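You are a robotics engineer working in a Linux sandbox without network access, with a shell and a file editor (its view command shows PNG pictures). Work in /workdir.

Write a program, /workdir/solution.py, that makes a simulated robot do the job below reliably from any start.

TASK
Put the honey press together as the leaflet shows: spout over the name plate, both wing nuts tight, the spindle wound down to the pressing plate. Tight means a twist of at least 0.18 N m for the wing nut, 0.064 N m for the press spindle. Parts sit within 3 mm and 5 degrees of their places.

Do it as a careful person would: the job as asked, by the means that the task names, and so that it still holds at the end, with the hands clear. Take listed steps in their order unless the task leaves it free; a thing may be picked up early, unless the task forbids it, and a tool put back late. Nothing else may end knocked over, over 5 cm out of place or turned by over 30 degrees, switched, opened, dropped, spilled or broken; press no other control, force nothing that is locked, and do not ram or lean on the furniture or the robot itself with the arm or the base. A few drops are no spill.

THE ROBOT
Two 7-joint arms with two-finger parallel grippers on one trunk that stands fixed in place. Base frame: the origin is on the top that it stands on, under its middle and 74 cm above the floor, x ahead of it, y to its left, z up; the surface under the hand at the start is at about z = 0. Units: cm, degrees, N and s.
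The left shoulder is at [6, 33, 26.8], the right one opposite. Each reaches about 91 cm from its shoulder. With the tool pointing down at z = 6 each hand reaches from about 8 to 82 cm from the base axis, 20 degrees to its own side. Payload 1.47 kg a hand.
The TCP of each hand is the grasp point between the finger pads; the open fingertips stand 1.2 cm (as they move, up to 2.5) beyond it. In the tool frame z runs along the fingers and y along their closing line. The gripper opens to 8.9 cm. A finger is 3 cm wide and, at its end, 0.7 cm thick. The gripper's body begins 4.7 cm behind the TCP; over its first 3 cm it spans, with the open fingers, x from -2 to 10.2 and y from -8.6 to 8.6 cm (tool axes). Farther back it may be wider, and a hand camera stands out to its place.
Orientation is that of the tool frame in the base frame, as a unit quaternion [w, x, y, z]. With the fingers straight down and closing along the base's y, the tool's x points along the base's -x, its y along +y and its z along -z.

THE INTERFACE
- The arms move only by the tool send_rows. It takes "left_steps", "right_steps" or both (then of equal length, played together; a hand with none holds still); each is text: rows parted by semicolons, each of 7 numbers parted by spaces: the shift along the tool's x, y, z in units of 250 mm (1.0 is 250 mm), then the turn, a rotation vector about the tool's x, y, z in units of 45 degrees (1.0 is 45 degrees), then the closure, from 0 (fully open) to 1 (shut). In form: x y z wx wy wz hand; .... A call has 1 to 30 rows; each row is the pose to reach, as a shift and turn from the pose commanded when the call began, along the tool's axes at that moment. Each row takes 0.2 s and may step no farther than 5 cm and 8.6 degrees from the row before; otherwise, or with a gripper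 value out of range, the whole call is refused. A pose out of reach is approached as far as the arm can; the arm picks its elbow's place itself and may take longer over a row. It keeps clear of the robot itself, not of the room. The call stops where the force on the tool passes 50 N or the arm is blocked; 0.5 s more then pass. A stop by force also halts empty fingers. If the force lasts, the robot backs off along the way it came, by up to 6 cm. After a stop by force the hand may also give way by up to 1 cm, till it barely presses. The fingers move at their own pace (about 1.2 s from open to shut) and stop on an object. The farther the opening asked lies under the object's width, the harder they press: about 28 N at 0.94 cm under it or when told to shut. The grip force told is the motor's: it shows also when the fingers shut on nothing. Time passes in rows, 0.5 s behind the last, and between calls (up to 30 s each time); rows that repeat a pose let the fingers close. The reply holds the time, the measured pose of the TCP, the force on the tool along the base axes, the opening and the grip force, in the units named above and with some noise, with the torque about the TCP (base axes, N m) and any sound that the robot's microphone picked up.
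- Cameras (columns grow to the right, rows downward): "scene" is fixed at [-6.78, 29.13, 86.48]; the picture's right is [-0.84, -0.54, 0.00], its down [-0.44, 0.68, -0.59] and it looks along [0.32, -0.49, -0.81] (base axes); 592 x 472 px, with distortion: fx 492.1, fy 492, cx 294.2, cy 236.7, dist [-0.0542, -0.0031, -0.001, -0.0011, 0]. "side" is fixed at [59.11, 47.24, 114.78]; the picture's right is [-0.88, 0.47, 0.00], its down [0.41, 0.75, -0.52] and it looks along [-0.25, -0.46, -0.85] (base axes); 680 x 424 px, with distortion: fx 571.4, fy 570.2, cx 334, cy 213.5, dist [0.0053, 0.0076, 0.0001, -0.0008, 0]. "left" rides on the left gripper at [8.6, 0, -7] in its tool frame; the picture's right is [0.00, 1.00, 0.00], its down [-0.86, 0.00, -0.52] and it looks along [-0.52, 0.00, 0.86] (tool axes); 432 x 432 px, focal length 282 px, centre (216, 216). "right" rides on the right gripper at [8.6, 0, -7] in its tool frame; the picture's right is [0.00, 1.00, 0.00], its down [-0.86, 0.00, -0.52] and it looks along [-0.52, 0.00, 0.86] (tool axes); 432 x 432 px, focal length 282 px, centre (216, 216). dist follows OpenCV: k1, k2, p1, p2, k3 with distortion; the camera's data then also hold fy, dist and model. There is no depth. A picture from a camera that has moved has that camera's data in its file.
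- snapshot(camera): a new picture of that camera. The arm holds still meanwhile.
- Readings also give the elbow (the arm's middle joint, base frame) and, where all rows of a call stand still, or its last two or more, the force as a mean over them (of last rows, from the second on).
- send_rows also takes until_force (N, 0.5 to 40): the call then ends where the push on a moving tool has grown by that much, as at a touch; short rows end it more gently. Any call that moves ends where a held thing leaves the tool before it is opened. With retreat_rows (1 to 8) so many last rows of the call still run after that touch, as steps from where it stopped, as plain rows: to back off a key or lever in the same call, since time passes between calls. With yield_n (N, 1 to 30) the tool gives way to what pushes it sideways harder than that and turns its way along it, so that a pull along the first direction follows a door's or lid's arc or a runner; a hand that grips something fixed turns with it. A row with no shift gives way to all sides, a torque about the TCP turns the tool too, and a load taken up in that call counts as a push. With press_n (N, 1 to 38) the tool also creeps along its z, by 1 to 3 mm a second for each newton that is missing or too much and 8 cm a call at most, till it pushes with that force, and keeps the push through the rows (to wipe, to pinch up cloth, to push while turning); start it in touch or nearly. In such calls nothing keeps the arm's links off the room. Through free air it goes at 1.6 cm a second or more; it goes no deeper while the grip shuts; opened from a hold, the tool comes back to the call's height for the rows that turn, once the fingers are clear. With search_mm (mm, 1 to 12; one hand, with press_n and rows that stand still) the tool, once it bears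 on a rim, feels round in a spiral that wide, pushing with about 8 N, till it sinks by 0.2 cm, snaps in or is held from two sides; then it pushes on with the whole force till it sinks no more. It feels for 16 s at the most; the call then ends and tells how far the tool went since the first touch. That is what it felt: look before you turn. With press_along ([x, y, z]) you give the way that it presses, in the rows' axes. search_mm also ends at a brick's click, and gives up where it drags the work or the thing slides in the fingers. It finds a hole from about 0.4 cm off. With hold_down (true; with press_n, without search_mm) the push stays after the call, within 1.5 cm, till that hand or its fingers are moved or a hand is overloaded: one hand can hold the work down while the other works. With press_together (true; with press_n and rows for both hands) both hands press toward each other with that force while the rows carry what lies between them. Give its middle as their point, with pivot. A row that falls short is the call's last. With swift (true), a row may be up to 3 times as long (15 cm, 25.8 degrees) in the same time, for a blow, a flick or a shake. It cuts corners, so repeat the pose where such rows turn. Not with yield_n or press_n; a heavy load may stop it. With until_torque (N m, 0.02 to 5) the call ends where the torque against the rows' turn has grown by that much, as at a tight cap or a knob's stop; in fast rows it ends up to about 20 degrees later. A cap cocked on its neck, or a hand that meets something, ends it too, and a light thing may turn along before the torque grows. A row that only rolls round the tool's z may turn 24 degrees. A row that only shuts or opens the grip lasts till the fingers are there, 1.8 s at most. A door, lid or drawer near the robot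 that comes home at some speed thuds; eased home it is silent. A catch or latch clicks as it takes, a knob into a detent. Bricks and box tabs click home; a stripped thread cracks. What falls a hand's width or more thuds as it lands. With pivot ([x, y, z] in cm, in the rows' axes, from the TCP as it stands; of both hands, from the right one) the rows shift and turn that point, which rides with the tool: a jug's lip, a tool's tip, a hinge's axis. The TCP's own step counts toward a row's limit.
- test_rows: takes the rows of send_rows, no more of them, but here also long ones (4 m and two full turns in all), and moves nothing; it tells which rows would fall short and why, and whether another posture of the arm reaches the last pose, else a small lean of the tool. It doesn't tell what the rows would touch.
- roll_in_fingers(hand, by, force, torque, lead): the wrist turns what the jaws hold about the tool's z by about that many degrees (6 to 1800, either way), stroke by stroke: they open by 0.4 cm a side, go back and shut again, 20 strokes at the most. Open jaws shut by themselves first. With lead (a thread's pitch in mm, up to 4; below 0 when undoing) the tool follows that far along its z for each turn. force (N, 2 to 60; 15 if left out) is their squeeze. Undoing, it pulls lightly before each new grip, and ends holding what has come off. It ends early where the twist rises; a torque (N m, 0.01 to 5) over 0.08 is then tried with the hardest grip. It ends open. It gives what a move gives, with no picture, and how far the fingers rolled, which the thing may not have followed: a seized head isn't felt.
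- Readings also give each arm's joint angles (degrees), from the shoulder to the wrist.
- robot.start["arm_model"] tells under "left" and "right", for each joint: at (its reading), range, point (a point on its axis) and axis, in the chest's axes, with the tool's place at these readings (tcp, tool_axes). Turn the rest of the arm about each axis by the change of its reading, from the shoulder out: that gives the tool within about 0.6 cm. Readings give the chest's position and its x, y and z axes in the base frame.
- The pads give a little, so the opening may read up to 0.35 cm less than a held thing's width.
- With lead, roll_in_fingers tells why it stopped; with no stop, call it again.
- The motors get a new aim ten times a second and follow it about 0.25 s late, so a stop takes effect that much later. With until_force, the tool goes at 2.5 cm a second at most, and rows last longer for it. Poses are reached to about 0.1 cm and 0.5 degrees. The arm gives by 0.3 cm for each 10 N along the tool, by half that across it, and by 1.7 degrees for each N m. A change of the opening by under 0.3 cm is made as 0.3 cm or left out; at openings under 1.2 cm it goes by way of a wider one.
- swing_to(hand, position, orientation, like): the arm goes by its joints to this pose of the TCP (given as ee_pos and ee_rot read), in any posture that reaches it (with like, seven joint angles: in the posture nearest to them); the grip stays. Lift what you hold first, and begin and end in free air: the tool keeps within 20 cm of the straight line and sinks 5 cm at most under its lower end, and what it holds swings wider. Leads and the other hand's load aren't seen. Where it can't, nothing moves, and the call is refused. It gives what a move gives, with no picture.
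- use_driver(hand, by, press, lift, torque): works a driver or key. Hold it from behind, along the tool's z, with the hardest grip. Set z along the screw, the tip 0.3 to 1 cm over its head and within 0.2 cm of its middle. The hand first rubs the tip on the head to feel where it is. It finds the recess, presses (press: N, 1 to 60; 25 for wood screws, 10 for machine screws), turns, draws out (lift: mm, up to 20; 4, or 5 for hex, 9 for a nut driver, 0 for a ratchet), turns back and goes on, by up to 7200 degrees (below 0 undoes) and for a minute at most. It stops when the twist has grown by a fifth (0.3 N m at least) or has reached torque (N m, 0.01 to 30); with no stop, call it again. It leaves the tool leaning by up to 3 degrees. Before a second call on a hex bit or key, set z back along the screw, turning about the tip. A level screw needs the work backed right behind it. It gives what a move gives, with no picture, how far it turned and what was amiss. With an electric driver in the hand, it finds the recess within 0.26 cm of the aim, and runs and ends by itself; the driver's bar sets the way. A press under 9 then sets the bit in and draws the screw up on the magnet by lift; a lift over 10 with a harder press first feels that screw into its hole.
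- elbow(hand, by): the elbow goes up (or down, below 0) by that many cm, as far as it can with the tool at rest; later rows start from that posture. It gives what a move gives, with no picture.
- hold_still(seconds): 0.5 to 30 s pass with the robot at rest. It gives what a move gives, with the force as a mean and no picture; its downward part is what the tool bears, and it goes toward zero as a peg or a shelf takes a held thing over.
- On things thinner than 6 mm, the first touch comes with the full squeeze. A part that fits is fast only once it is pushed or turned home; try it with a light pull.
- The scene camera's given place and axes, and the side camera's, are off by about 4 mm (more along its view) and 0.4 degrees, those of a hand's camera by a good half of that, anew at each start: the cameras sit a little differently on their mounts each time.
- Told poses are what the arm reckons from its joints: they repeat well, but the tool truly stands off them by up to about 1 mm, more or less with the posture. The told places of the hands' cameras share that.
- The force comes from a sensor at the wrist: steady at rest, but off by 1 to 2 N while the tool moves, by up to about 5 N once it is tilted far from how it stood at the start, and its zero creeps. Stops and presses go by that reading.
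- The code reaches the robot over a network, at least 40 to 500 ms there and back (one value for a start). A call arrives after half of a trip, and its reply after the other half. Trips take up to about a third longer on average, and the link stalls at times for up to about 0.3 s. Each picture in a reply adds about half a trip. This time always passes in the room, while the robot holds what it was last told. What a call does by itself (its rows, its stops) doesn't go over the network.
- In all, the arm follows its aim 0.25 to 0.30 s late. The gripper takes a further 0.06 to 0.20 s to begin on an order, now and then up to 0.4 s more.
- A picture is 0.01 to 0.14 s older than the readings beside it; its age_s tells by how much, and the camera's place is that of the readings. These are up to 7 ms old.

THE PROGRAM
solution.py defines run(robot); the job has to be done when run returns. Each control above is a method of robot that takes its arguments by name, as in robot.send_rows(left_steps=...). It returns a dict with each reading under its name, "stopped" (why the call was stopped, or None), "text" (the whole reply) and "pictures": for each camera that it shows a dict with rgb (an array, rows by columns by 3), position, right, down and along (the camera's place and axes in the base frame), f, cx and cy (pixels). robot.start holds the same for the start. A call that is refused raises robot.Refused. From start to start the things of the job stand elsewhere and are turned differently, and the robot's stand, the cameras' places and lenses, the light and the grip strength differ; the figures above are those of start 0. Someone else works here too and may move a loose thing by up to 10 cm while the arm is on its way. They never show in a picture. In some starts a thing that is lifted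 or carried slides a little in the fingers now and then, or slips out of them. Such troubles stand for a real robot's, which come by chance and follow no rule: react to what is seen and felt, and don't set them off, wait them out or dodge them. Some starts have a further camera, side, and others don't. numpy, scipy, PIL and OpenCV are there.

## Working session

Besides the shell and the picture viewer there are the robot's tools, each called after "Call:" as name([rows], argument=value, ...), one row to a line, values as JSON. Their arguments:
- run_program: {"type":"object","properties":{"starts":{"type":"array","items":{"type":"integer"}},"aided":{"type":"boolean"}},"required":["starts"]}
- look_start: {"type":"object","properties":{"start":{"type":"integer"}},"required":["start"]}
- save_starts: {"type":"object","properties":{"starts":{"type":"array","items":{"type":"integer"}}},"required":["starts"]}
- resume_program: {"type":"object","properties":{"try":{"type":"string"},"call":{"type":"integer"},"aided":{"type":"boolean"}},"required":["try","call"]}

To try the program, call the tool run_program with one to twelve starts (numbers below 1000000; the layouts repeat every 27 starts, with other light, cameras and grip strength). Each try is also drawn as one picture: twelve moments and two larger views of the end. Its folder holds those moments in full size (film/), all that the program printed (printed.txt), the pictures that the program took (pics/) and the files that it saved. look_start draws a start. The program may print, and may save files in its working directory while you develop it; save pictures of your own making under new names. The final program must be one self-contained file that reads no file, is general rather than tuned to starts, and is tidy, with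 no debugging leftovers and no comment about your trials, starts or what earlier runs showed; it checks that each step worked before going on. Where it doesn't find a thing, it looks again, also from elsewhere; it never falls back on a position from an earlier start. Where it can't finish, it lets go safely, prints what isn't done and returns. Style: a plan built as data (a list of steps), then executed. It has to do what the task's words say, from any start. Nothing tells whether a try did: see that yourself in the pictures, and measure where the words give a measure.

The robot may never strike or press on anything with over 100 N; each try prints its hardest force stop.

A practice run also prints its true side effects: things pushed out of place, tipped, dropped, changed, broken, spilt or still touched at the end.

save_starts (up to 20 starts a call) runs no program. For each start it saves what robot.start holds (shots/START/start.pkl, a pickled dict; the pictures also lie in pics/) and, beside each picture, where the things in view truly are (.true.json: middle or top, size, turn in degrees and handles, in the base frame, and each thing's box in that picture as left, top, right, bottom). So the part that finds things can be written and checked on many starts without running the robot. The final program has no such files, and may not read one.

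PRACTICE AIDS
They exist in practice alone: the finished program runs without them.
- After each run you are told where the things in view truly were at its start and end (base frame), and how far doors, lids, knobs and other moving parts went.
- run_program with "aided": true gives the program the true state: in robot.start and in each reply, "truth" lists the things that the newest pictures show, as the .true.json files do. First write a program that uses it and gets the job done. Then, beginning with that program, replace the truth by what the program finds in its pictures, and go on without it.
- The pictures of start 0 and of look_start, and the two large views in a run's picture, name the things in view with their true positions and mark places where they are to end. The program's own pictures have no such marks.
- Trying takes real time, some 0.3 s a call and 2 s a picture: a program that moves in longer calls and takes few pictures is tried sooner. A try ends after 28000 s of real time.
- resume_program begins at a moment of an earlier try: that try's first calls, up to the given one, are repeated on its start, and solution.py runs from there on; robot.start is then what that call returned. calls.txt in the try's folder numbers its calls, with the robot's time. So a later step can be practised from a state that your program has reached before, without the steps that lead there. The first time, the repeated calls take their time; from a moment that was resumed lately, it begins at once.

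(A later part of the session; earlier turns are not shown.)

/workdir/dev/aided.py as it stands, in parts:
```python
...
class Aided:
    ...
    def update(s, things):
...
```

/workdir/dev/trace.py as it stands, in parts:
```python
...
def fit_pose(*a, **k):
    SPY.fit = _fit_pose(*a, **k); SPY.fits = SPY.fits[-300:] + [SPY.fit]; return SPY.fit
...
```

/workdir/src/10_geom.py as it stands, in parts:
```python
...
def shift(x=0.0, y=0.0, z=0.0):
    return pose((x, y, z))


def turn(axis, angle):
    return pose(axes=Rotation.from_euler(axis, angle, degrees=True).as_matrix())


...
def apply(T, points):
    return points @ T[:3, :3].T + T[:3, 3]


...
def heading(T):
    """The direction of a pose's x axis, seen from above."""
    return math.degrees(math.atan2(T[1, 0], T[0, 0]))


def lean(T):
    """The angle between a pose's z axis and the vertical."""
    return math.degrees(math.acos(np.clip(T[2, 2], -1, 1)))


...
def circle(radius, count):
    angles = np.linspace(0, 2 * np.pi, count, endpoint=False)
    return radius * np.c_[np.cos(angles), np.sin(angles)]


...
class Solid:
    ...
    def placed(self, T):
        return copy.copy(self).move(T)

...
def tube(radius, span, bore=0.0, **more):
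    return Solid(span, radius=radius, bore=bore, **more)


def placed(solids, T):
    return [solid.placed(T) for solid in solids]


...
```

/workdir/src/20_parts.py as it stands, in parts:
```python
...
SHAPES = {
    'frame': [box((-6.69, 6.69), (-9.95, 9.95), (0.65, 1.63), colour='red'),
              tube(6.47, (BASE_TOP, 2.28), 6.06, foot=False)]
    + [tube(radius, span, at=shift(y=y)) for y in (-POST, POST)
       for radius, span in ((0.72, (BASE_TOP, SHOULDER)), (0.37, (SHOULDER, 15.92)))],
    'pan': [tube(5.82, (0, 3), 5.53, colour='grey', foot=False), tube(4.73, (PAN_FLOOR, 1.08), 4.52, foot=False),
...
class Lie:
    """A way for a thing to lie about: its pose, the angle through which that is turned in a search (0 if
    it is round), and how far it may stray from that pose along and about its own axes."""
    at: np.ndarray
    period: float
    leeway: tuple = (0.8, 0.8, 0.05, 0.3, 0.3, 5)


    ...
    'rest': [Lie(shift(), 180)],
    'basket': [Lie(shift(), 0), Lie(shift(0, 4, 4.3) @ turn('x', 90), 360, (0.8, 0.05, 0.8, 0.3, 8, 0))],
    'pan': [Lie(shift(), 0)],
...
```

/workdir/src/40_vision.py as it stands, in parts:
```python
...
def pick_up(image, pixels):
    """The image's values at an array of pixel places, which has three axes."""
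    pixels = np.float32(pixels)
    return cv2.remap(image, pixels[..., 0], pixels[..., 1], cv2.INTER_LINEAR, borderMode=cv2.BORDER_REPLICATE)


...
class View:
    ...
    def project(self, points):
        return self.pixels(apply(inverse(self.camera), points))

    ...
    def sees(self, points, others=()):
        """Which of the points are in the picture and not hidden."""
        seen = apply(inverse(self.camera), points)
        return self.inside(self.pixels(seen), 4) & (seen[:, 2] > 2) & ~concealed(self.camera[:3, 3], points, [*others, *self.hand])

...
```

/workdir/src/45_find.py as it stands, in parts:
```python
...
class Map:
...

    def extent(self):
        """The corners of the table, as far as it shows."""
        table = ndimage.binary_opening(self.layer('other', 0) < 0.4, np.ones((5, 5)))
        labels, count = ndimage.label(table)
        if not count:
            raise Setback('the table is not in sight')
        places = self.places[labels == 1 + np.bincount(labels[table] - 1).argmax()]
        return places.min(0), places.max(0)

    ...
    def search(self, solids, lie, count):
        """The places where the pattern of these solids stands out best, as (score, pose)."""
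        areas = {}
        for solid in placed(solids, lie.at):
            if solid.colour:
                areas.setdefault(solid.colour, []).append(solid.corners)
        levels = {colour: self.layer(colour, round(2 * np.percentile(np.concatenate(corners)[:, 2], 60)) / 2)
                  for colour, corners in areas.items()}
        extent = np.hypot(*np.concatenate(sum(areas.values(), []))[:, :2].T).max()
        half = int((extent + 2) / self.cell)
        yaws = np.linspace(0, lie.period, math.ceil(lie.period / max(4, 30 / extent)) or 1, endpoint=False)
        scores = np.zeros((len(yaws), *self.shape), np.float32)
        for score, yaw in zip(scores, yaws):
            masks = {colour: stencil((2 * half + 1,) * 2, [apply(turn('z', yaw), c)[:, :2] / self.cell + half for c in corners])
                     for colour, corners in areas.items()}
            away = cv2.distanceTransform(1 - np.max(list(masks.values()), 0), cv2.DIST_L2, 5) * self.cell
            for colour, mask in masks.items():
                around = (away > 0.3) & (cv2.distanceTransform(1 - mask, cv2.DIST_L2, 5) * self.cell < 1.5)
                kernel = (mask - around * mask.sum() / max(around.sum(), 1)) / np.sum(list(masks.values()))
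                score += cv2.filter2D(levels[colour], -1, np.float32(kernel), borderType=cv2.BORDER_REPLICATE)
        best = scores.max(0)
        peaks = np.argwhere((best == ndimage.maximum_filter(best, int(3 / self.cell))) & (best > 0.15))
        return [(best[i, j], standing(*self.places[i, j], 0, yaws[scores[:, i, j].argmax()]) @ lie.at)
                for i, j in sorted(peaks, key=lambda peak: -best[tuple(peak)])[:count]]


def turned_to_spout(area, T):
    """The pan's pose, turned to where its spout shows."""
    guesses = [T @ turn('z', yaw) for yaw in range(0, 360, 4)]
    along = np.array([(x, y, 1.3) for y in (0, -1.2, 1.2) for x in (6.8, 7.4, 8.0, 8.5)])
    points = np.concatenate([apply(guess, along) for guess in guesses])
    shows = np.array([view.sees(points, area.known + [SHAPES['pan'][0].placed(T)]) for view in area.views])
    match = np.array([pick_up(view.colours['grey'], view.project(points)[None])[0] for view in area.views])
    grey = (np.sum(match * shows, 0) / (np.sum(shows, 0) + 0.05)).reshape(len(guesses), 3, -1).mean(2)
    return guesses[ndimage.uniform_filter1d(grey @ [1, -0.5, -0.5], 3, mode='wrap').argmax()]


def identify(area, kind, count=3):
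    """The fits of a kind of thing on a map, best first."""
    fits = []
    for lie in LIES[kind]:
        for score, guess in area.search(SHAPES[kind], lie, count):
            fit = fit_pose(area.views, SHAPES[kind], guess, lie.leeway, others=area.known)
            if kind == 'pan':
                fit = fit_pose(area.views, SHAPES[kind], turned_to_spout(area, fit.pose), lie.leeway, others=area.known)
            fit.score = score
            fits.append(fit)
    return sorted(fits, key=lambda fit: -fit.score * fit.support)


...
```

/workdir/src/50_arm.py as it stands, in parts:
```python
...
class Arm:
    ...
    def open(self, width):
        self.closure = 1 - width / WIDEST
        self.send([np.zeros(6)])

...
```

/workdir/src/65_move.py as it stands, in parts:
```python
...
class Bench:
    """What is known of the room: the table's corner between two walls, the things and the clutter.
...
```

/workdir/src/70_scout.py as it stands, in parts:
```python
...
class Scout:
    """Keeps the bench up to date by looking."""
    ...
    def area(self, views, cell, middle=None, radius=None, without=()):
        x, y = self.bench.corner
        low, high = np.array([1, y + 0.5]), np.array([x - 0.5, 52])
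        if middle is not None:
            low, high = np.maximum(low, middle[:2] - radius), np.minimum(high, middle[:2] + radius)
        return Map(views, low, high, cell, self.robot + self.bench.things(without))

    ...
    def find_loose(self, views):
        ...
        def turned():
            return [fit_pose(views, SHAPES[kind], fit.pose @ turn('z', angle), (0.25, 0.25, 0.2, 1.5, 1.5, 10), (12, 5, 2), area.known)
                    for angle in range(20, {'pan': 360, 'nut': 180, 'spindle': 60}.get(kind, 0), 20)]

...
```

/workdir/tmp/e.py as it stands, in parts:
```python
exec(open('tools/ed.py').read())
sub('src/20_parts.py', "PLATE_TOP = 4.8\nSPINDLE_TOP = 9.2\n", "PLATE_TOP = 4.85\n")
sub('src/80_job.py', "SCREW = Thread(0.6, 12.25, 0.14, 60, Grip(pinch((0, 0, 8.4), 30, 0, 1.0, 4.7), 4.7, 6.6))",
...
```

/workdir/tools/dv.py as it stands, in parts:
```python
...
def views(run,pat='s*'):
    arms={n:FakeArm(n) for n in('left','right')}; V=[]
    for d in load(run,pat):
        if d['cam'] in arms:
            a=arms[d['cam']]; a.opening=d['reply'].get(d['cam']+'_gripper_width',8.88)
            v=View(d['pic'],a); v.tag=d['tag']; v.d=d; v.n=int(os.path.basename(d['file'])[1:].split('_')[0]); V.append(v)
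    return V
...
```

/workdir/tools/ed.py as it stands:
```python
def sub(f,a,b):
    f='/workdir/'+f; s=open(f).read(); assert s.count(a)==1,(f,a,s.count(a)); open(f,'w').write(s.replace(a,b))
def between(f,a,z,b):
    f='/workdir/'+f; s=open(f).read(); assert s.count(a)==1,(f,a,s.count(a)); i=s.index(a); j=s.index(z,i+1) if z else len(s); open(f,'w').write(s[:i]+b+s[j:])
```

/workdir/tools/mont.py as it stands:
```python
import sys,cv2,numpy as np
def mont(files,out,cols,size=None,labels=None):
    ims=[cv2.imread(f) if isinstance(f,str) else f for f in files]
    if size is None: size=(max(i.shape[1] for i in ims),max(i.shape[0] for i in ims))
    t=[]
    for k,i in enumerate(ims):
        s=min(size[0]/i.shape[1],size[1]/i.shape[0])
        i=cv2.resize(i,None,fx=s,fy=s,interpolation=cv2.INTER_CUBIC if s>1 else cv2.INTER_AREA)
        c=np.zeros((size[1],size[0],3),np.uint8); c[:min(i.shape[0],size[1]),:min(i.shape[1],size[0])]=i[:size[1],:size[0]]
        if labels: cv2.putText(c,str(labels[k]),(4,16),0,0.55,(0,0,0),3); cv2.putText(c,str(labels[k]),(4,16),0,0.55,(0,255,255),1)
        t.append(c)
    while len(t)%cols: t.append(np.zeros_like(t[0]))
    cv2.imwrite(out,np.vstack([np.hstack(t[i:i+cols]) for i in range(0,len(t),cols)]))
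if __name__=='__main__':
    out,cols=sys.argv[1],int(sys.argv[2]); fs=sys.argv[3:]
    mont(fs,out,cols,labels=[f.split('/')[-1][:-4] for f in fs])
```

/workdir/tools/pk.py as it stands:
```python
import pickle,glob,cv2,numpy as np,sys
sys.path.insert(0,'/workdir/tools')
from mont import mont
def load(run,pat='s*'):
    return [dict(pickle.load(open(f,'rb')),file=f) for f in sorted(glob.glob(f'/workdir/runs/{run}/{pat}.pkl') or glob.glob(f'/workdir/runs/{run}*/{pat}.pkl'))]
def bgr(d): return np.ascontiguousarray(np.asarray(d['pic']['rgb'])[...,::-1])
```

View /workdir/tmp/m.png

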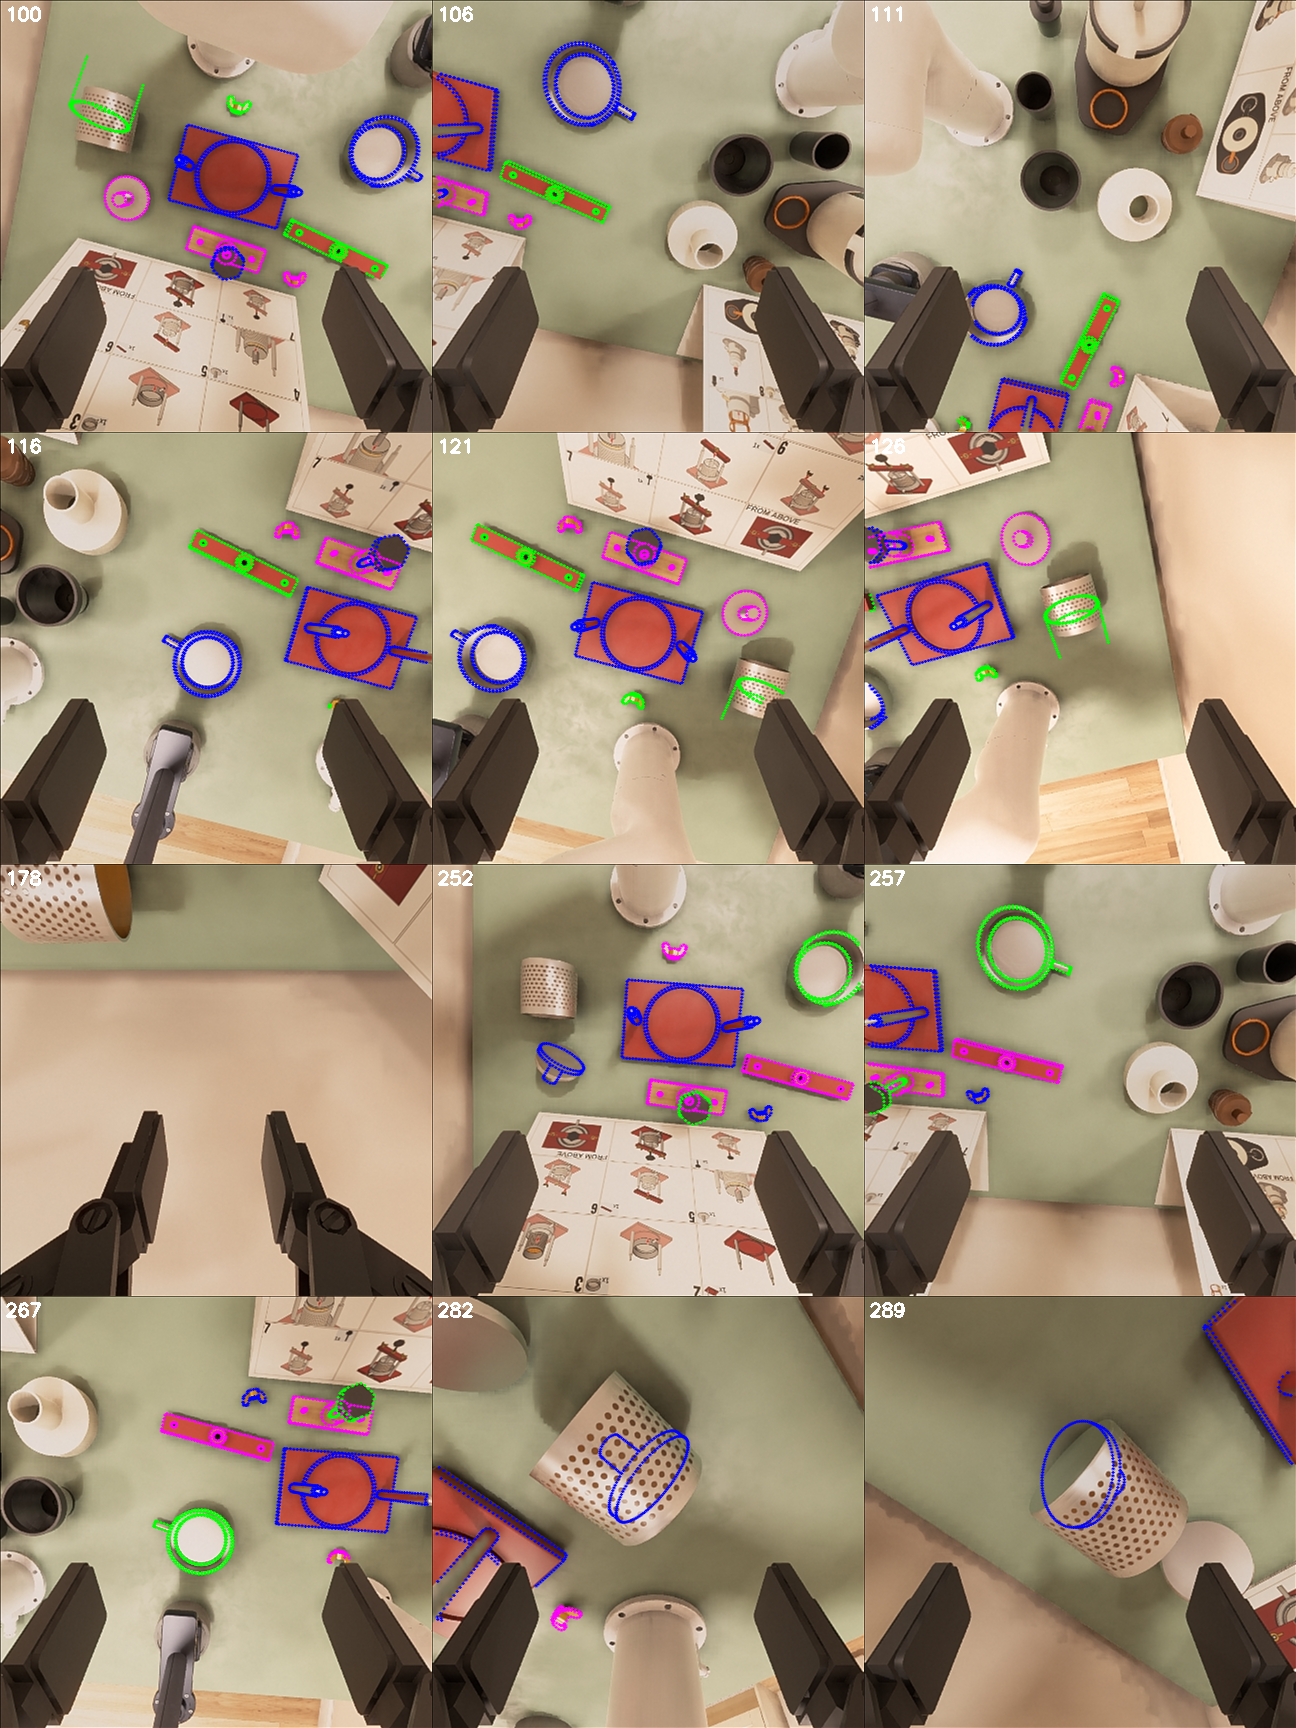

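```bash
cd /workdir && cat src/10_geom.py | sed -n 60,215p; cat > tmp/t1.py <<'E'
exec(open('/workdir/tools/dv.py').read())
V=[v for v in views('032_start10','s02[5-7]*survey*')]+[v for v in views('032_start7','s0*survey*')][6:12]
ims=[]
for v in (V[0],V[4],V[6],V[10]):
    ims.append(np.hstack([np.uint8(v.rgb[...,::-1])]+[cv2.cvtColor(np.uint8(255*np.clip(v.colours[c],0,1)),cv2.COLOR_GRAY2BGR) for c in ('other','grey','yellow')]))
cv2.imwrite('tmp/m.png',np.vstack(ims))
E
python3 tmp/t1.py
```

```text
def apart(A, B):
    """Distance and angle between two poses."""
    v = difference(A, B)
    return np.linalg.norm(v[:3]), np.linalg.norm(v[3:])


def heading(T):
    """The direction of a pose's x axis, seen from above."""
    return math.degrees(math.atan2(T[1, 0], T[0, 0]))


def lean(T):
    """The angle between a pose's z axis and the vertical."""
    return math.degrees(math.acos(np.clip(T[2, 2], -1, 1)))


def wrap(angle, period=360):
    return (angle + period / 2) % period - period / 2


def unit(v):
    return v / np.maximum(np.linalg.norm(v, axis=-1, keepdims=True), 1e-9)


def standing(x, y, z=0.0, yaw=0.0):
    return shift(x, y, z) @ turn('z', yaw)


def levelled(T, z):
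    return standing(*T[:2, 3], z, heading(T))


def circle(radius, count):
    angles = np.linspace(0, 2 * np.pi, count, endpoint=False)
    return radius * np.c_[np.cos(angles), np.sin(angles)]


DOWN = turn('y', 180)


# ---------------------------------------------------------------------------- solids

class Solid:
    """A convex prism or a tube along its own z. It serves for clearance, sight and edges.

    Its colour is the one seen from above. Without foot, the edges at its lower end do not show from above.
    """

    def __init__(self, span, outline=None, radius=None, bore=0.0, at=None, colour=None, foot=True):
        self.span, self.radius, self.bore, self.colour, self.foot = span, radius, bore, colour, foot
        self.outline = None if outline is None else np.array(outline, float)
        self.normals = np.array([[0, 0, -1.0], [0, 0, 1.0]])
        self.offsets = np.array([-span[0], span[1]], float)
        if outline is not None:
            side = np.roll(self.outline, -1, 0) - self.outline
            out = unit(np.c_[side[:, 1], -side[:, 0]])
            out *= np.sign(np.sum(out * (self.outline - self.outline.mean(0)), 1))[:, None]
            self.normals = np.r_[self.normals, np.c_[out, np.zeros(len(out))]]
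            self.offsets = np.r_[self.offsets, np.sum(out * self.outline, 1)]
        self.at = np.eye(4)
        self.corners = np.array([(x, y, z) for x, y in (circle(radius, 16) if outline is None else outline) for z in span])
        self.move(self.at if at is None else at)

    def move(self, T):
        self.at, self.corners = T @ self.at, apply(T, self.corners)
        self.bounds = np.array([self.corners.min(0), self.corners.max(0)])
        return self

    def placed(self, T):
        return copy.copy(self).move(T)

    def distance(self, points):
        """Signed distance of points from the surface; never too large."""
        local = self.at[:3, :3].T @ (points.reshape(-1, 3) - self.at[:3, 3]).T
        along = np.maximum(self.span[0] - local[2], local[2] - self.span[1])
        if self.outline is None:
            across = np.sqrt(local[0] ** 2 + local[1] ** 2)
            across = np.maximum(across - self.radius, self.bore - across if self.bore else -np.inf)
        else:
            across = (self.normals[2:] @ local - self.offsets[2:, None]).max(0)
        outside = np.sqrt(np.maximum(along, 0) ** 2 + np.maximum(across, 0) ** 2)
        return (outside + np.minimum(np.maximum(along, across), 0)).reshape(points.shape[:-1])

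    def hides(self, eye, points):
        """Which of the points the solid hides from the eye."""
        back = inverse(self.at)
        eye = apply(back, eye)
        ray = apply(back, points) - eye
        slope = ray @ self.normals.T
        t = (self.offsets - 0.01 - self.normals @ eye) / np.where(np.abs(slope) < 1e-9, 1e-9, slope)
        enter = np.where(slope <= -1e-9, t, 0).max(1)
        leave = np.where(slope > -1e-9, t, 1).min(1)
        hollow = 0
        if self.outline is None:
            a, b = np.sum(ray[:, :2] ** 2, 1) + 1e-12, ray[:, :2] @ eye[:2]

            def chord(radius):
                half = np.sqrt(np.maximum(b * b - a * (eye[:2] @ eye[:2] - radius ** 2), 0))
                return np.maximum(enter, (-b - half) / a), np.minimum(leave, (half - b) / a)

            enter, leave = chord(self.radius - 0.02)
            if self.bore:
                first, last = chord(self.bore + 0.02)
                hollow = np.maximum(last - first, 0)
        return (leave - enter - hollow) * np.linalg.norm(ray, axis=1) > 0.01

    def edges(self, eye, step):
        """Points on the edges and on the contour seen from the eye, and their tangents."""
        lines, points, tangents = [], [], []
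        ex, ey, ez = apply(inverse(self.at), eye)
        ends = self.span if self.foot or ez < self.span[0] else self.span[1:]
        if self.outline is None:
            for radius, z in itertools.product({self.radius, self.bore} - {0}, ends):
                x, y = circle(1, max(12, int(2 * np.pi * radius / step))).T
                points.append(np.c_[radius * x, radius * y, np.full(len(x), z)])
                tangents.append(np.c_[-y, x, 0 * x])
            if math.hypot(ex, ey) > self.radius:
                for side in (-1, 1):
                    a = math.atan2(ey, ex) + side * math.acos(self.radius / math.hypot(ex, ey))
                    lines.append([(self.radius * math.cos(a), self.radius * math.sin(a), z) for z in self.span])
        else:
            facing = self.normals[2:, :2] @ (ex, ey) > self.offsets[2:]
            sharp = (facing != np.roll(facing, 1)) | (len(facing) == 4)
            for a, b, shows in zip(self.outline, np.roll(self.outline, -1, 0), sharp):
                lines += [[(*a, z), (*b, z)] for z in ends] + [[(*a, z) for z in self.span]] * int(shows)
        for a, b in np.array(lines, float).reshape(-1, 2, 3):
            count = int(np.linalg.norm(b - a) / step + 0.5)
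            points.append(a + (b - a) * ((np.arange(count) + 0.5) / max(count, 1))[:, None])
            tangents.append(np.tile(unit(b - a), (count, 1)))
        return apply(self.at, np.concatenate(points)), np.concatenate(tangents) @ self.at[:3, :3].T


def box(xs, ys, zs, **more):
    return Solid(zs, [(xs[0], ys[0]), (xs[1], ys[0]), (xs[1], ys[1]), (xs[0], ys[1])], **more)


def tube(radius, span, bore=0.0, **more):
    return Solid(span, radius=radius, bore=bore, **more)


def placed(solids, T):
    return [solid.placed(T) for solid in solids]


def concealed(eye, points, solids):
    """Which of the points some solid hides from the eye."""
    hidden = np.zeros(len(points), bool)
    line = np.linspace(eye, points.mean(0), 12)
    slack = np.linalg.norm(line[1] - line[0]) + np.linspace(0, np.linalg.norm(points - line[-1], axis=1).max(), 12)
    for solid in solids:
        if np.any(solid.distance(line) < slack):
            hidden |= solid.hides(eye, points)
    return hidden
```

View /workdir/tmp/m.png

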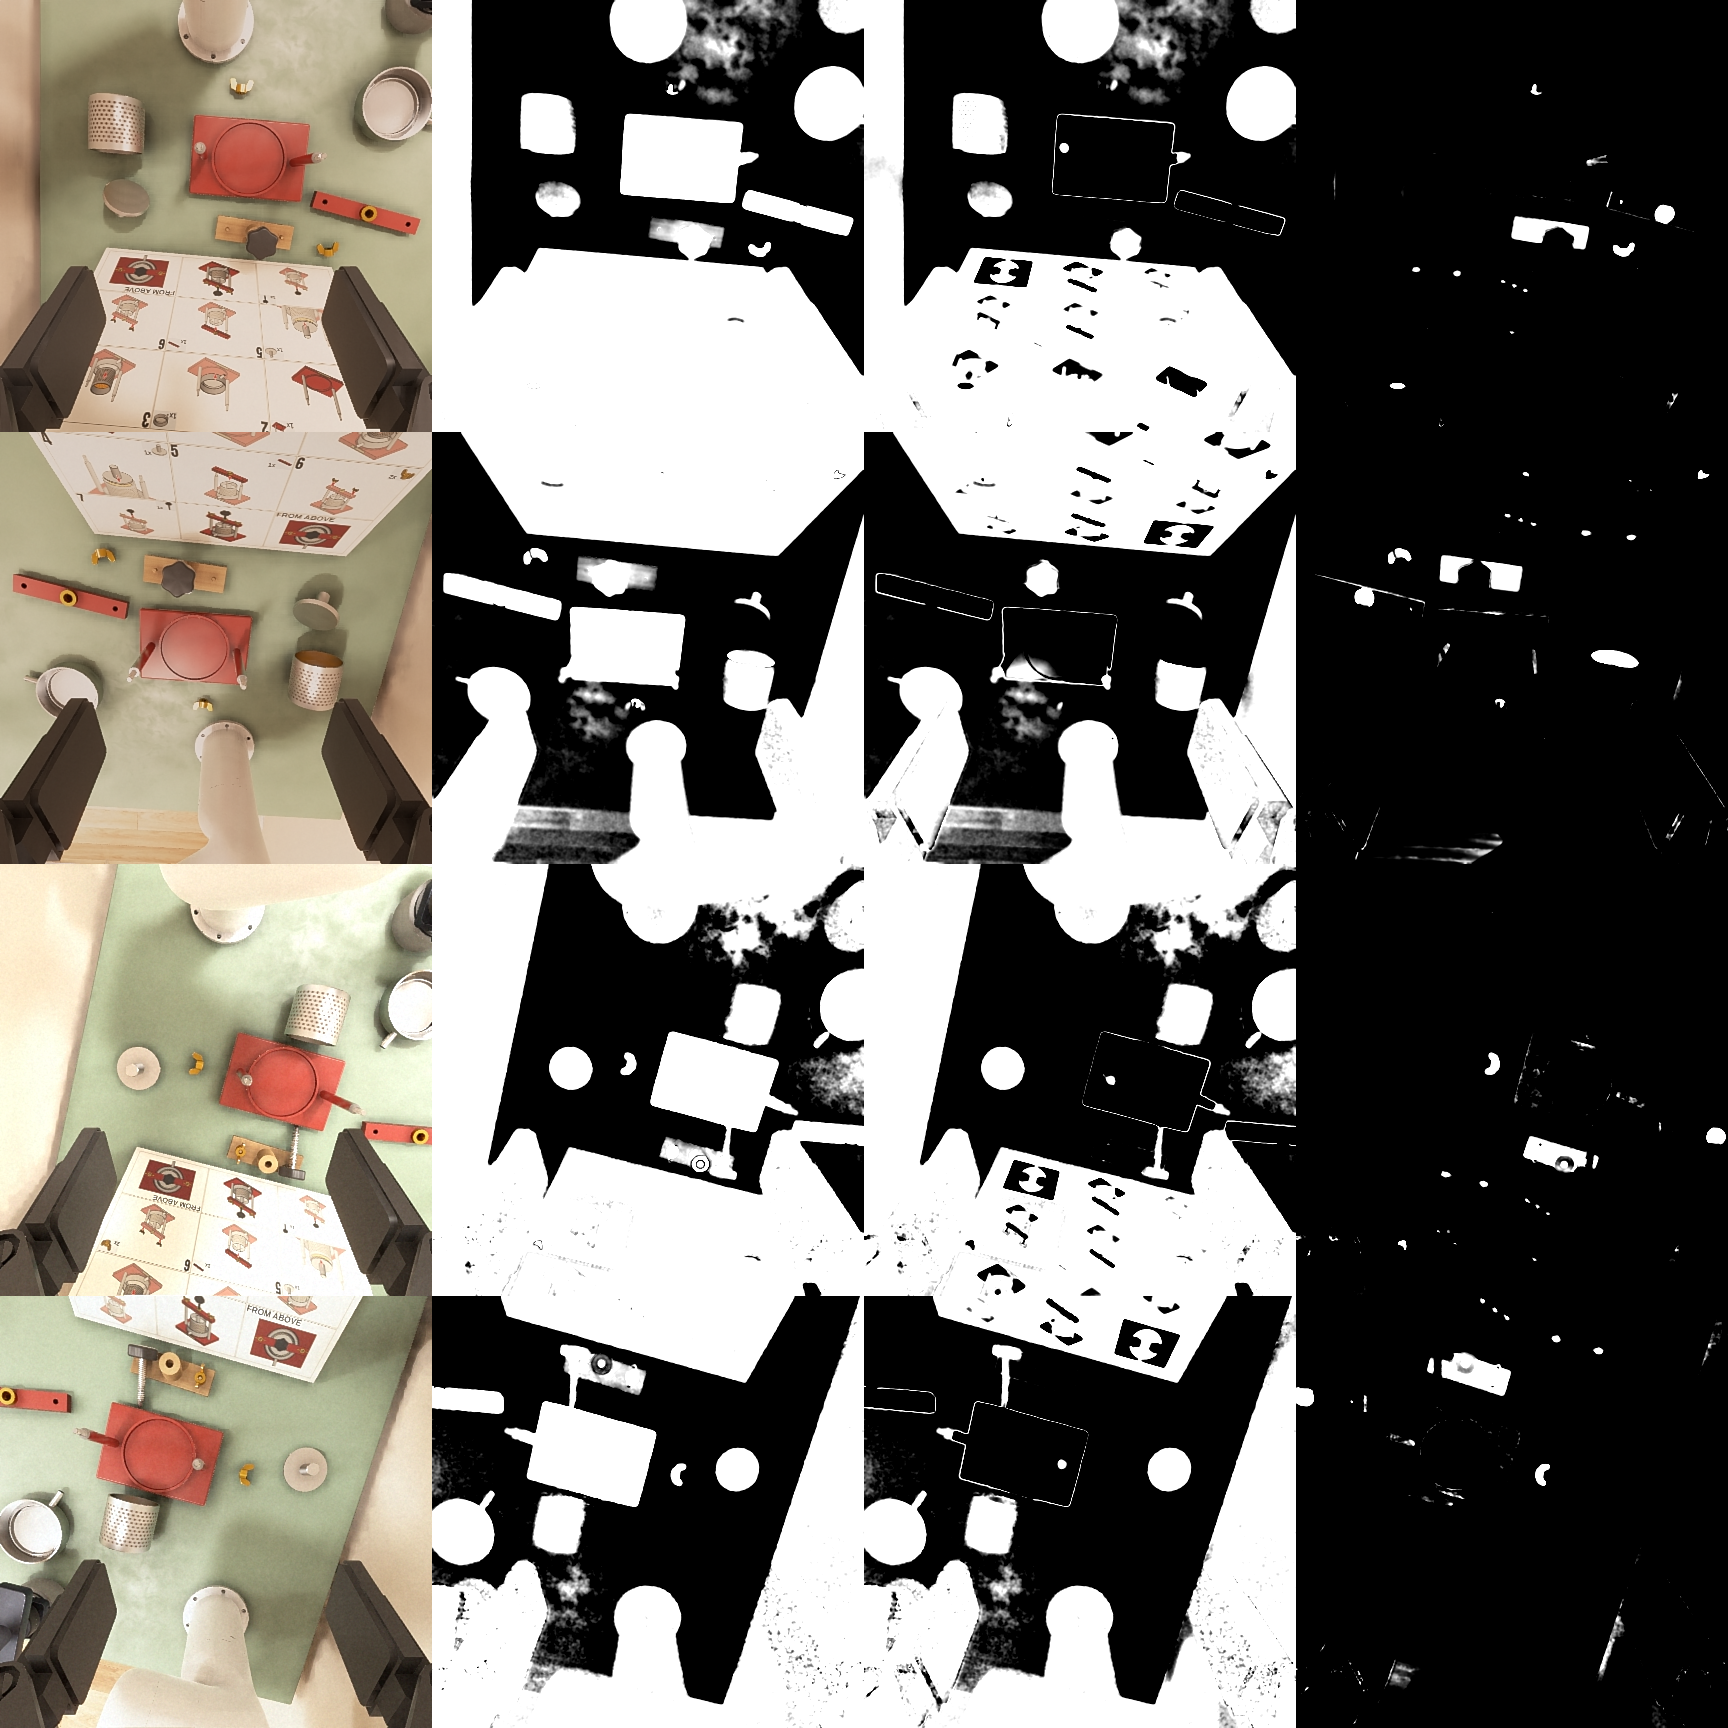

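```bash
cd /workdir && cat > tmp/e1.py <<'E'
exec(open('tools/ed.py').read())
sub('src/20_parts.py','''    """A way for a thing to lie about: its pose, the angle through which that is turned in a search (0 if
    it is round), and how far it may stray from that pose along and about its own axes."""
    at: np.ndarray
    period: float
    leeway: tuple = (0.8, 0.8, 0.05, 0.3, 0.3, 5)
''','''    """A way for a thing to lie about."""
    at: np.ndarray
    period: float           # the angle through which the pose is turned in a search; 0 if the thing is round
    leeway: tuple = (0.8, 0.8, 0.05, 0.3, 0.3, 5)       # how far it may stray along and about its own axes
    colour: str = None      # how it looks from above, if not as when it stands
''')
sub('src/20_parts.py',"360, (0.8, 0.05, 0.8, 0.3, 8, 0))],","180, (0.8, 0.05, 0.8, 0.3, 8, 0), 'grey')],")
sub('src/45_find.py',"areas.setdefault(solid.colour, [])","areas.setdefault(lie.colour or solid.colour, [])")
between('src/45_find.py','def turned_to_spout','def identify','''def turned_to_spout(area, T):
    """The pan's pose, turned to where its spout shows."""
    guesses = [T @ turn('z', yaw) for yaw in range(0, 360, 4)]
    along = np.array([(x, y, 1.3) for y in (0, -1.2, 1.2) for x in (6.8, 7.4, 8.0, 8.5)])
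    grey = area.match('grey', np.concatenate([apply(guess, along) for guess in guesses]), SHAPES['pan'][0].placed(T))
    contrast = grey.reshape(len(guesses), 3, -1).mean(2) @ [1, -0.5, -0.5]
    return guesses[ndimage.uniform_filter1d(contrast, 3, mode='wrap').argmax()]


def turned_to_mouth(area, T):
    """The pose of a basket on its side, with its mouth at the end where the comb shows."""
    mouth = np.c_[circle(2, 8), np.full(8, 7.8)]
    return max((T, T @ shift(z=8) @ turn('x', 180)),
               key=lambda end: area.match('yellow', apply(end, mouth), tube(4.3, (0, 7.7), at=end)).mean())


''')
sub('src/45_find.py','''    def extent(self):''','''    def match(self, colour, points, hider):
        """How well points match a colour, in the pictures that show them past what is known and the hider."""
        shows = np.array([view.sees(points, self.known + [hider]) for view in self.views])
        match = np.array([pick_up(view.colours[colour], view.project(points)[None])[0] for view in self.views])
        return np.sum(match * shows, 0) / (np.sum(shows, 0) + 0.05)

    def extent(self):''')
sub('src/45_find.py','''            if kind == 'pan':
                fit = fit_pose(area.views, SHAPES[kind], turned_to_spout(area, fit.pose), lie.leeway, others=area.known)
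''','''            turned = {'pan': turned_to_spout, 'basket': lie.colour and turned_to_mouth}.get(kind)
            if turned:
                fit = fit_pose(area.views, SHAPES[kind], turned(area, fit.pose), lie.leeway, others=area.known)
''')
E
cat tools/ed.py; python3 tmp/e1.py; sed -n '/def turned_to_spout/,/def propped/p' src/45_find.py; grep -n "class Bench" -A60 src/65_move.py | head -90
```

```text
def sub(f,a,b):
    f='/workdir/'+f; s=open(f).read(); assert s.count(a)==1,(f,a,s.count(a)); open(f,'w').write(s.replace(a,b))
def between(f,a,z,b):
    f='/workdir/'+f; s=open(f).read(); assert s.count(a)==1,(f,a,s.count(a)); i=s.index(a); j=s.index(z,i+1) if z else len(s); open(f,'w').write(s[:i]+b+s[j:])
def turned_to_spout(area, T):
    """The pan's pose, turned to where its spout shows."""
    guesses = [T @ turn('z', yaw) for yaw in range(0, 360, 4)]
    along = np.array([(x, y, 1.3) for y in (0, -1.2, 1.2) for x in (6.8, 7.4, 8.0, 8.5)])
    grey = area.match('grey', np.concatenate([apply(guess, along) for guess in guesses]), SHAPES['pan'][0].placed(T))
    contrast = grey.reshape(len(guesses), 3, -1).mean(2) @ [1, -0.5, -0.5]
    return guesses[ndimage.uniform_filter1d(contrast, 3, mode='wrap').argmax()]


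def turned_to_mouth(area, T):
    """The pose of a basket on its side, with its mouth at the end where the comb shows."""
    mouth = np.c_[circle(2, 8), np.full(8, 7.8)]
    return max((T, T @ shift(z=8) @ turn('x', 180)),
               key=lambda end: area.match('yellow', apply(end, mouth), tube(4.3, (0, 7.7), at=end)).mean())


def identify(area, kind, count=3):
    """The fits of a kind of thing on a map, best first."""
    fits = []
    for lie in LIES[kind]:
        for score, guess in area.search(SHAPES[kind], lie, count):
            fit = fit_pose(area.views, SHAPES[kind], guess, lie.leeway, others=area.known)
            turned = {'pan': turned_to_spout, 'basket': lie.colour and turned_to_mouth}.get(kind)
            if turned:
                fit = fit_pose(area.views, SHAPES[kind], turned(area, fit.pose), lie.leeway, others=area.known)
            fit.score = score
            fits.append(fit)
    return sorted(fits, key=lambda fit: -fit.score * fit.support)


def propped(kind, T):
24:class Bench:
25-    """What is known of the room: the table's corner between two walls, the things and the clutter.
26-
27-    Until it has been seen, the walls are taken to be as near as the arms allow, and the back of
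28-    the table to be full of tall things.
29-    """
30-
31-    def __init__(self):
32-        self.corner = np.array([64.0, -47.0])
33-        self.clutter = [box((45, 200), (-200, 200), (0, 28))]
34-        self.poses = {}
35-
36-    def things(self, without=()):
37-        return self.clutter + [solid for name, T in self.poses.items() if name not in without for solid in shape_of(name, T)]
38-
39-    def travel_height(self):
40-        """The height above which the hand and its load clear the press."""
41-        return 3 + max([STUD_TOP + 1.2] + [solid.corners[:, 2].max() for name, T in self.poses.items()
42-                                           if name != 'leaflet' for solid in shape_of(name, T)])
43-
44-    def solids(self, without=(), floor=0):
45-        x, y = self.corner
46-        return [box((-40, 200), (-200, 200), (-50, floor)), box((x, 300), (-300, 300), (0, 300)),
47-                box((-300, 300), (-300, y), (0, 300))] + self.things(without)
48-
49-    def part_gap(self, name, poses, table=False):
50-        """How far a part stays from all else, in each of an array of poses."""
51-        spheres = bulk(kind_of(name))
52-        gaps = room_gap(carried(poses.reshape(-1, 4, 4), spheres), spheres[:, 3], self.solids([name])[not table:])
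53-        return gaps.reshape(poses.shape[:-2])
54-
55-
56-class Mover:
57-    """Takes one arm at a time to where it is needed, while the other is parked.
58-
59-    The hand travels high, and goes straight down to its work and straight up from it.
60-    """
61-
62-    def __init__(self, robot, bench):
63-        readings = dict(robot.start)
64-        self.bench, self.effort = bench, QUICK
65-        self.arms = [Arm(robot, side, readings) for side in ('right', 'left')]
66-
67-    def other(self, arm):
68-        return self.arms[1 - self.arms.index(arm)]
69-
70-    def rest_of_robot(self, arm, posture):
71-        other = self.other(arm)
72-        return np.concatenate([beads(*piece) for piece in MAST]
73-                              + [other.chain.column, other.chain.body(posture, WIDEST) + [0, 0, 0, 2.5]])
74-
75-    def room(self, arm, openings, without=()):
76-        """The room for work. A part may turn a little in the fingers, and use up half of the hand's margin."""
77-        return Room(self.bench.solids([*without, arm.held]), self.rest_of_robot(arm, PARKED[self.other(arm).side]),
78-                    openings, HAND_MARGIN / (2 if arm.held else 1))
79-
80-    def travel(self, arm, held, load, openings=None, parked=True):
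81-        """The room for travel with a part at the pose load in the hand."""
82-        spheres = bulk(kind_of(held)) if held else np.zeros((0, 4))
83-        spheres[:, :3] = apply(load if held else np.eye(4), spheres[:, :3])
84-        other = self.other(arm)
```

```bash
cd /workdir && cat > tools/replay.py <<'E'
# replays the surveys / inspects of traced runs with the present src
exec(open('/workdir/tools/dv.py').read())
import types,time
def groups(run,tag):
    fs=sorted(glob.glob(f'/workdir/runs/{run}/s*.pkl')); G=[]; last=None
    for f in fs:
        t=os.path.basename(f)[6:-4]; n=int(os.path.basename(f)[1:5])
        if t==tag or (tag=='survey' and t=='calibrate' and last in('survey','calibrate') and G):
            if last in (tag,'calibrate') and G and len(G[-1])<(2 if tag=='inspect' else 10 if t=='calibrate' else 6) and (t==last or t=='calibrate'): G[-1].append(n)
            elif t==tag: G.append([n])
        last=t
    return G
def scout_at(run,ns):
    V=[views(run,'s%04d*'%n)[0] for n in ns]
    later=sorted(f for f in glob.glob(f'/workdir/runs/{run}/s*.pkl') if int(os.path.basename(f)[1:5])>ns[-1])
    e=V[-1].d['extra']; e2=pickle.load(open(later[0],'rb'))['extra'] if later else e
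    for v in V: v.arm.mount=e2['mount'] if not np.any(e['mount']) else v.d['extra']['mount']
    bench=Bench(); bench.corner=e2['corner']; bench.poses.update(e['poses']); bench.clutter=[tube(r,(0,h),at=shift(*c)) for c,r,h in e.get('tubes',[])]
    arms=[types.SimpleNamespace(chain=types.SimpleNamespace(shoulder=np.array([6,y,26.8])),held=None) for y in(-33,33)]
    s=Scout(types.SimpleNamespace(bench=bench,arms=arms)); s.mounted=set(e['mounted'])
    return s,V,e,e2
def fmt(T): return '%s h%.0f l%.0f'%(T[:3,3].round(1),heading(T@turn('y',-90)) if lean(T)>45 else heading(T),lean(T))
def survey(run,ns):
    s,V,e,e2=scout_at(run,ns); s.poses['frame']=e2['poses']['frame']; s.find_loose(V); return s,V,e2
E
cat > tmp/t2.py <<'E'
exec(open('/workdir/tools/replay.py').read())
for run in sys.argv[1:]:
    for ns in groups(run,'survey')[1:]:
        s,V,e2=survey(run,ns)
        tr=[t for v in V for t in v.d['reply'].get('truth',[])]; tr={t['name']:t for t in tr}
        print(run,ns[0])
        for k,n in (('basket','comb basket'),('plate','pressing plate'),('bar','cross bar'),('spindle','press spindle')):
            T=s.poses.get(k); t=tr.get(n)
            if t and (t['tilt']>5 or T is None or lean(T)>20): print('   ',k,fmt(T) if T is not None else None,'mid',None if T is None else apply(T,np.array([0,0,t['size'][2]/2])).round(1),'TRUE',t['centre'],t['tilt'],t['yaw'])
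E
python3 tmp/t2.py 032_start7 032_start10 032_start13 032_start25
```

```text
032_start7 103
    basket [ 20.7 -10.    4.3] h-89 l90 mid [ 20.8 -14.    4.3] TRUE [20.7, -13.9, 4.3] 90 -89.0
    spindle [ 40.4 -10.3   0.5] h5 l69 mid [ 44.7 -10.    2.1] TRUE [44.7, -9.8, 2.0] 69 147.0
032_start7 138
    basket [20.9 -9.1  4.4] h-87 l90 mid [ 21.1 -13.1   4.4] TRUE [20.7, -13.9, 4.3] 90 -89.0
    spindle [ 40.5 -10.3   0.4] h5 l69 mid [44.7 -9.9  2. ] TRUE [44.7, -9.8, 2.0] 69 147.0
032_start7 194
    basket [20.6 -9.9  4.3] h-89 l90 mid [ 20.7 -13.9   4.4] TRUE [20.7, -13.9, 4.3] 90 -89.0
    spindle [ 40.3 -10.3   0.5] h5 l69 mid [ 44.6 -10.    2.1] TRUE [44.7, -9.8, 2.0] 69 147.0
032_start7 261
    basket [ 20.7 -17.9   4.3] h91 l90 mid [ 20.7 -13.9   4.3] TRUE [20.7, -13.9, 4.3] 90 -89.0
    plate [31.3 47.3  3.7] h65 l125 mid [32.2 49.1  2.3] TRUE [23.5, -38.1, 2.2] 125 77.0
    spindle [ 40.5 -10.    0.1] h4 l71 mid [44.8 -9.7  1.6] TRUE [44.7, -9.8, 2.0] 69 147.0
032_start7 333
    basket [20.6 -9.6  4.3] h-90 l90 mid [ 20.6 -13.6   4.3] TRUE [20.7, -13.9, 4.3] 90 -89.0
    plate [25.6 37.2  3.8] h140 l124 mid [24.1 38.4  2.4] TRUE [23.5, -38.1, 2.2] 125 77.0
    spindle [ 40.4 -10.3   0.5] h5 l70 mid [44.7 -9.9  2.1] TRUE [44.7, -9.8, 2.0] 69 147.0
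032_start7 471
    basket [20.6 -9.8  4.4] h-89 l90 mid [ 20.7 -13.8   4.4] TRUE [20.7, -13.9, 4.3] 90 -89.0
    plate [43.6 30.   4.5] h118 l124 mid [42.6 31.8  3.2] TRUE [23.5, -38.1, 2.2] 125 77.0
    bar [37.2 11.5  1.5] h11 l90 mid [38.4 11.8  1.5] TRUE [37.6, 11.6, 1.5] 90 -79.0
    spindle [ 40.4 -10.3   0.5] h5 l69 mid [44.6 -9.9  2.1] TRUE [44.7, -9.8, 2.0] 69 147.0
032_start10 100
    basket [ 24.2 -44.    4.3] h-90 l90 mid [ 24.2 -48.    4.4] TRUE [24.7, -47.6, 4.3] 90 -89.0
032_start10 135
    basket [ 24.6 -44.7   4.3] h-78 l90 mid [ 25.5 -48.6   4.3] TRUE [24.7, -47.6, 4.3] 90 -89.0
032_start10 187
    basket [ 24.1 -44.    4.4] h-90 l90 mid [ 24.1 -48.    4.4] TRUE [24.7, -47.6, 4.3] 90 -89.0
032_start10 252
    basket [ 24.1 -44.    4.3] h-90 l90 mid [ 24.1 -48.    4.3] TRUE [24.7, -47.6, 4.3] 90 -89.0
    plate [39.5 20.9  4.6] h133 l125 mid [38.2 22.3  3.2] TRUE [37.6, -46.7, 2.2] 125 76.0
032_start10 298
    basket [ 24.3 -44.1   4.3] h-90 l90 mid [ 24.4 -48.1   4.3] TRUE [24.7, -47.6, 4.3] 90 -89.0
    plate [ 35.8 -45.8   3.5] h-28 l123 mid [ 37.6 -46.8   2.1] TRUE [37.6, -46.7, 2.2] 125 76.0
032_start10 417
    basket [ 24.2 -44.5   4.3] h-87 l90 mid [ 24.3 -48.4   4.3] TRUE [24.7, -47.6, 4.3] 90 -89.0
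    plate [ 37.1 -46.8  -0. ] h0 l0 mid [ 37.1 -46.8   2.4] TRUE [37.6, -46.7, 2.2] 125 76.0
    spindle [49.2  3.8  9.1] h-178 l180 mid [49.2  3.8  4.5] TRUE [49.1, 3.9, 4.6] 180 20.0
032_start10 529
    basket [ 24.4 -44.1   4.3] h-89 l90 mid [ 24.5 -48.1   4.3] TRUE [24.7, -47.6, 4.3] 90 -89.0
    plate [ 36.3 -45.2   3.2] h9 l126 mid [ 38.2 -44.9   1.7] TRUE [37.6, -46.7, 2.2] 125 76.0
    spindle [49.1  3.9  9.1] h-92 l180 mid [49.1  3.9  4.5] TRUE [49.1, 3.9, 4.6] 180 20.0
032_start13 102
032_start13 191
    plate [39.3 21.   3.8] h130 l126 mid [38.  22.5  2.4] TRUE [51.6, -53.8, 2.2] 125 37.0
032_start13 237
    plate [39.1 20.8  5.2] h130 l126 mid [37.9 22.3  3.7] TRUE [51.6, -53.8, 2.2] 125 37.0
032_start13 358
    plate [39.5 21.1  4.9] h136 l126 mid [38.1 22.4  3.5] TRUE [51.6, -53.8, 2.2] 125 37.0
    spindle [ 33.3 -41.2   9.1] h-127 l180 mid [ 33.3 -41.2   4.5] TRUE [33.2, -41.2, 4.6] 180 -80.0
032_start13 437
    plate [39.8 21.2  3.9] h136 l123 mid [38.4 22.6  2.6] TRUE [51.6, -53.8, 2.2] 125 37.0
    spindle [ 33.3 -41.2   9.1] h172 l180 mid [ 33.3 -41.2   4.5] TRUE [33.2, -41.2, 4.6] 180 -80.0
032_start13 537
    plate [14.4 50.7  2.9] h-176 l124 mid [12.4 50.6  1.6] TRUE [51.6, -53.8, 2.2] 125 37.0
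    spindle [ 33.2 -41.2   9.1] h-43 l180 mid [ 33.2 -41.2   4.5] TRUE [33.2, -41.2, 4.6] 180 -80.0
032_start25 112
    spindle [ 43.2 -25.7   0.4] h-66 l69 mid [ 45.  -29.6   2.1] TRUE [44.9, -29.5, 2.1] 68 146.0
032_start25 156
    spindle [ 43.2 -25.6   0.4] h-66 l68 mid [ 45.  -29.5   2.1] TRUE [44.9, -29.5, 2.1] 68 146.0
032_start25 233
    plate [ 63.9 -52.5   3.7] h-89 l124 mid [ 64.  -54.5   2.3] TRUE [15.5, -51.8, 2.2] 125 156.0
    spindle [ 43.2 -25.7   0.3] h-66 l68 mid [ 44.9 -29.6   2. ] TRUE [44.9, -29.5, 2.1] 68 146.0
032_start25 281
    plate [ 15.5 -51.3   0. ] h-0 l0 mid [ 15.5 -51.3   2.4] TRUE [15.5, -51.8, 2.2] 125 156.0
    spindle [ 43.3 -25.6   0.2] h-67 l68 mid [ 45.  -29.6   2. ] TRUE [44.9, -29.5, 2.1] 68 146.0
032_start25 357
    plate [28.9 19.2  4. ] h-20 l127 mid [30.7 18.6  2.5] TRUE [15.5, -51.8, 2.2] 125 156.0
    spindle [ 45.8 -15.9   9.1] h-19 l180 mid [ 45.8 -15.9   4.5] TRUE [45.6, -15.8, 4.6] 180 -62.0
032_start25 469
    plate [ 16.3 -50.2   3.2] h-108 l123 mid [ 15.7 -52.1   1.9] TRUE [15.5, -51.8, 2.2] 125 156.0
    spindle [ 45.7 -16.    9.2] h-21 l180 mid [ 45.7 -16.    4.6] TRUE [45.6, -15.8, 4.6] 180 -62.0
```

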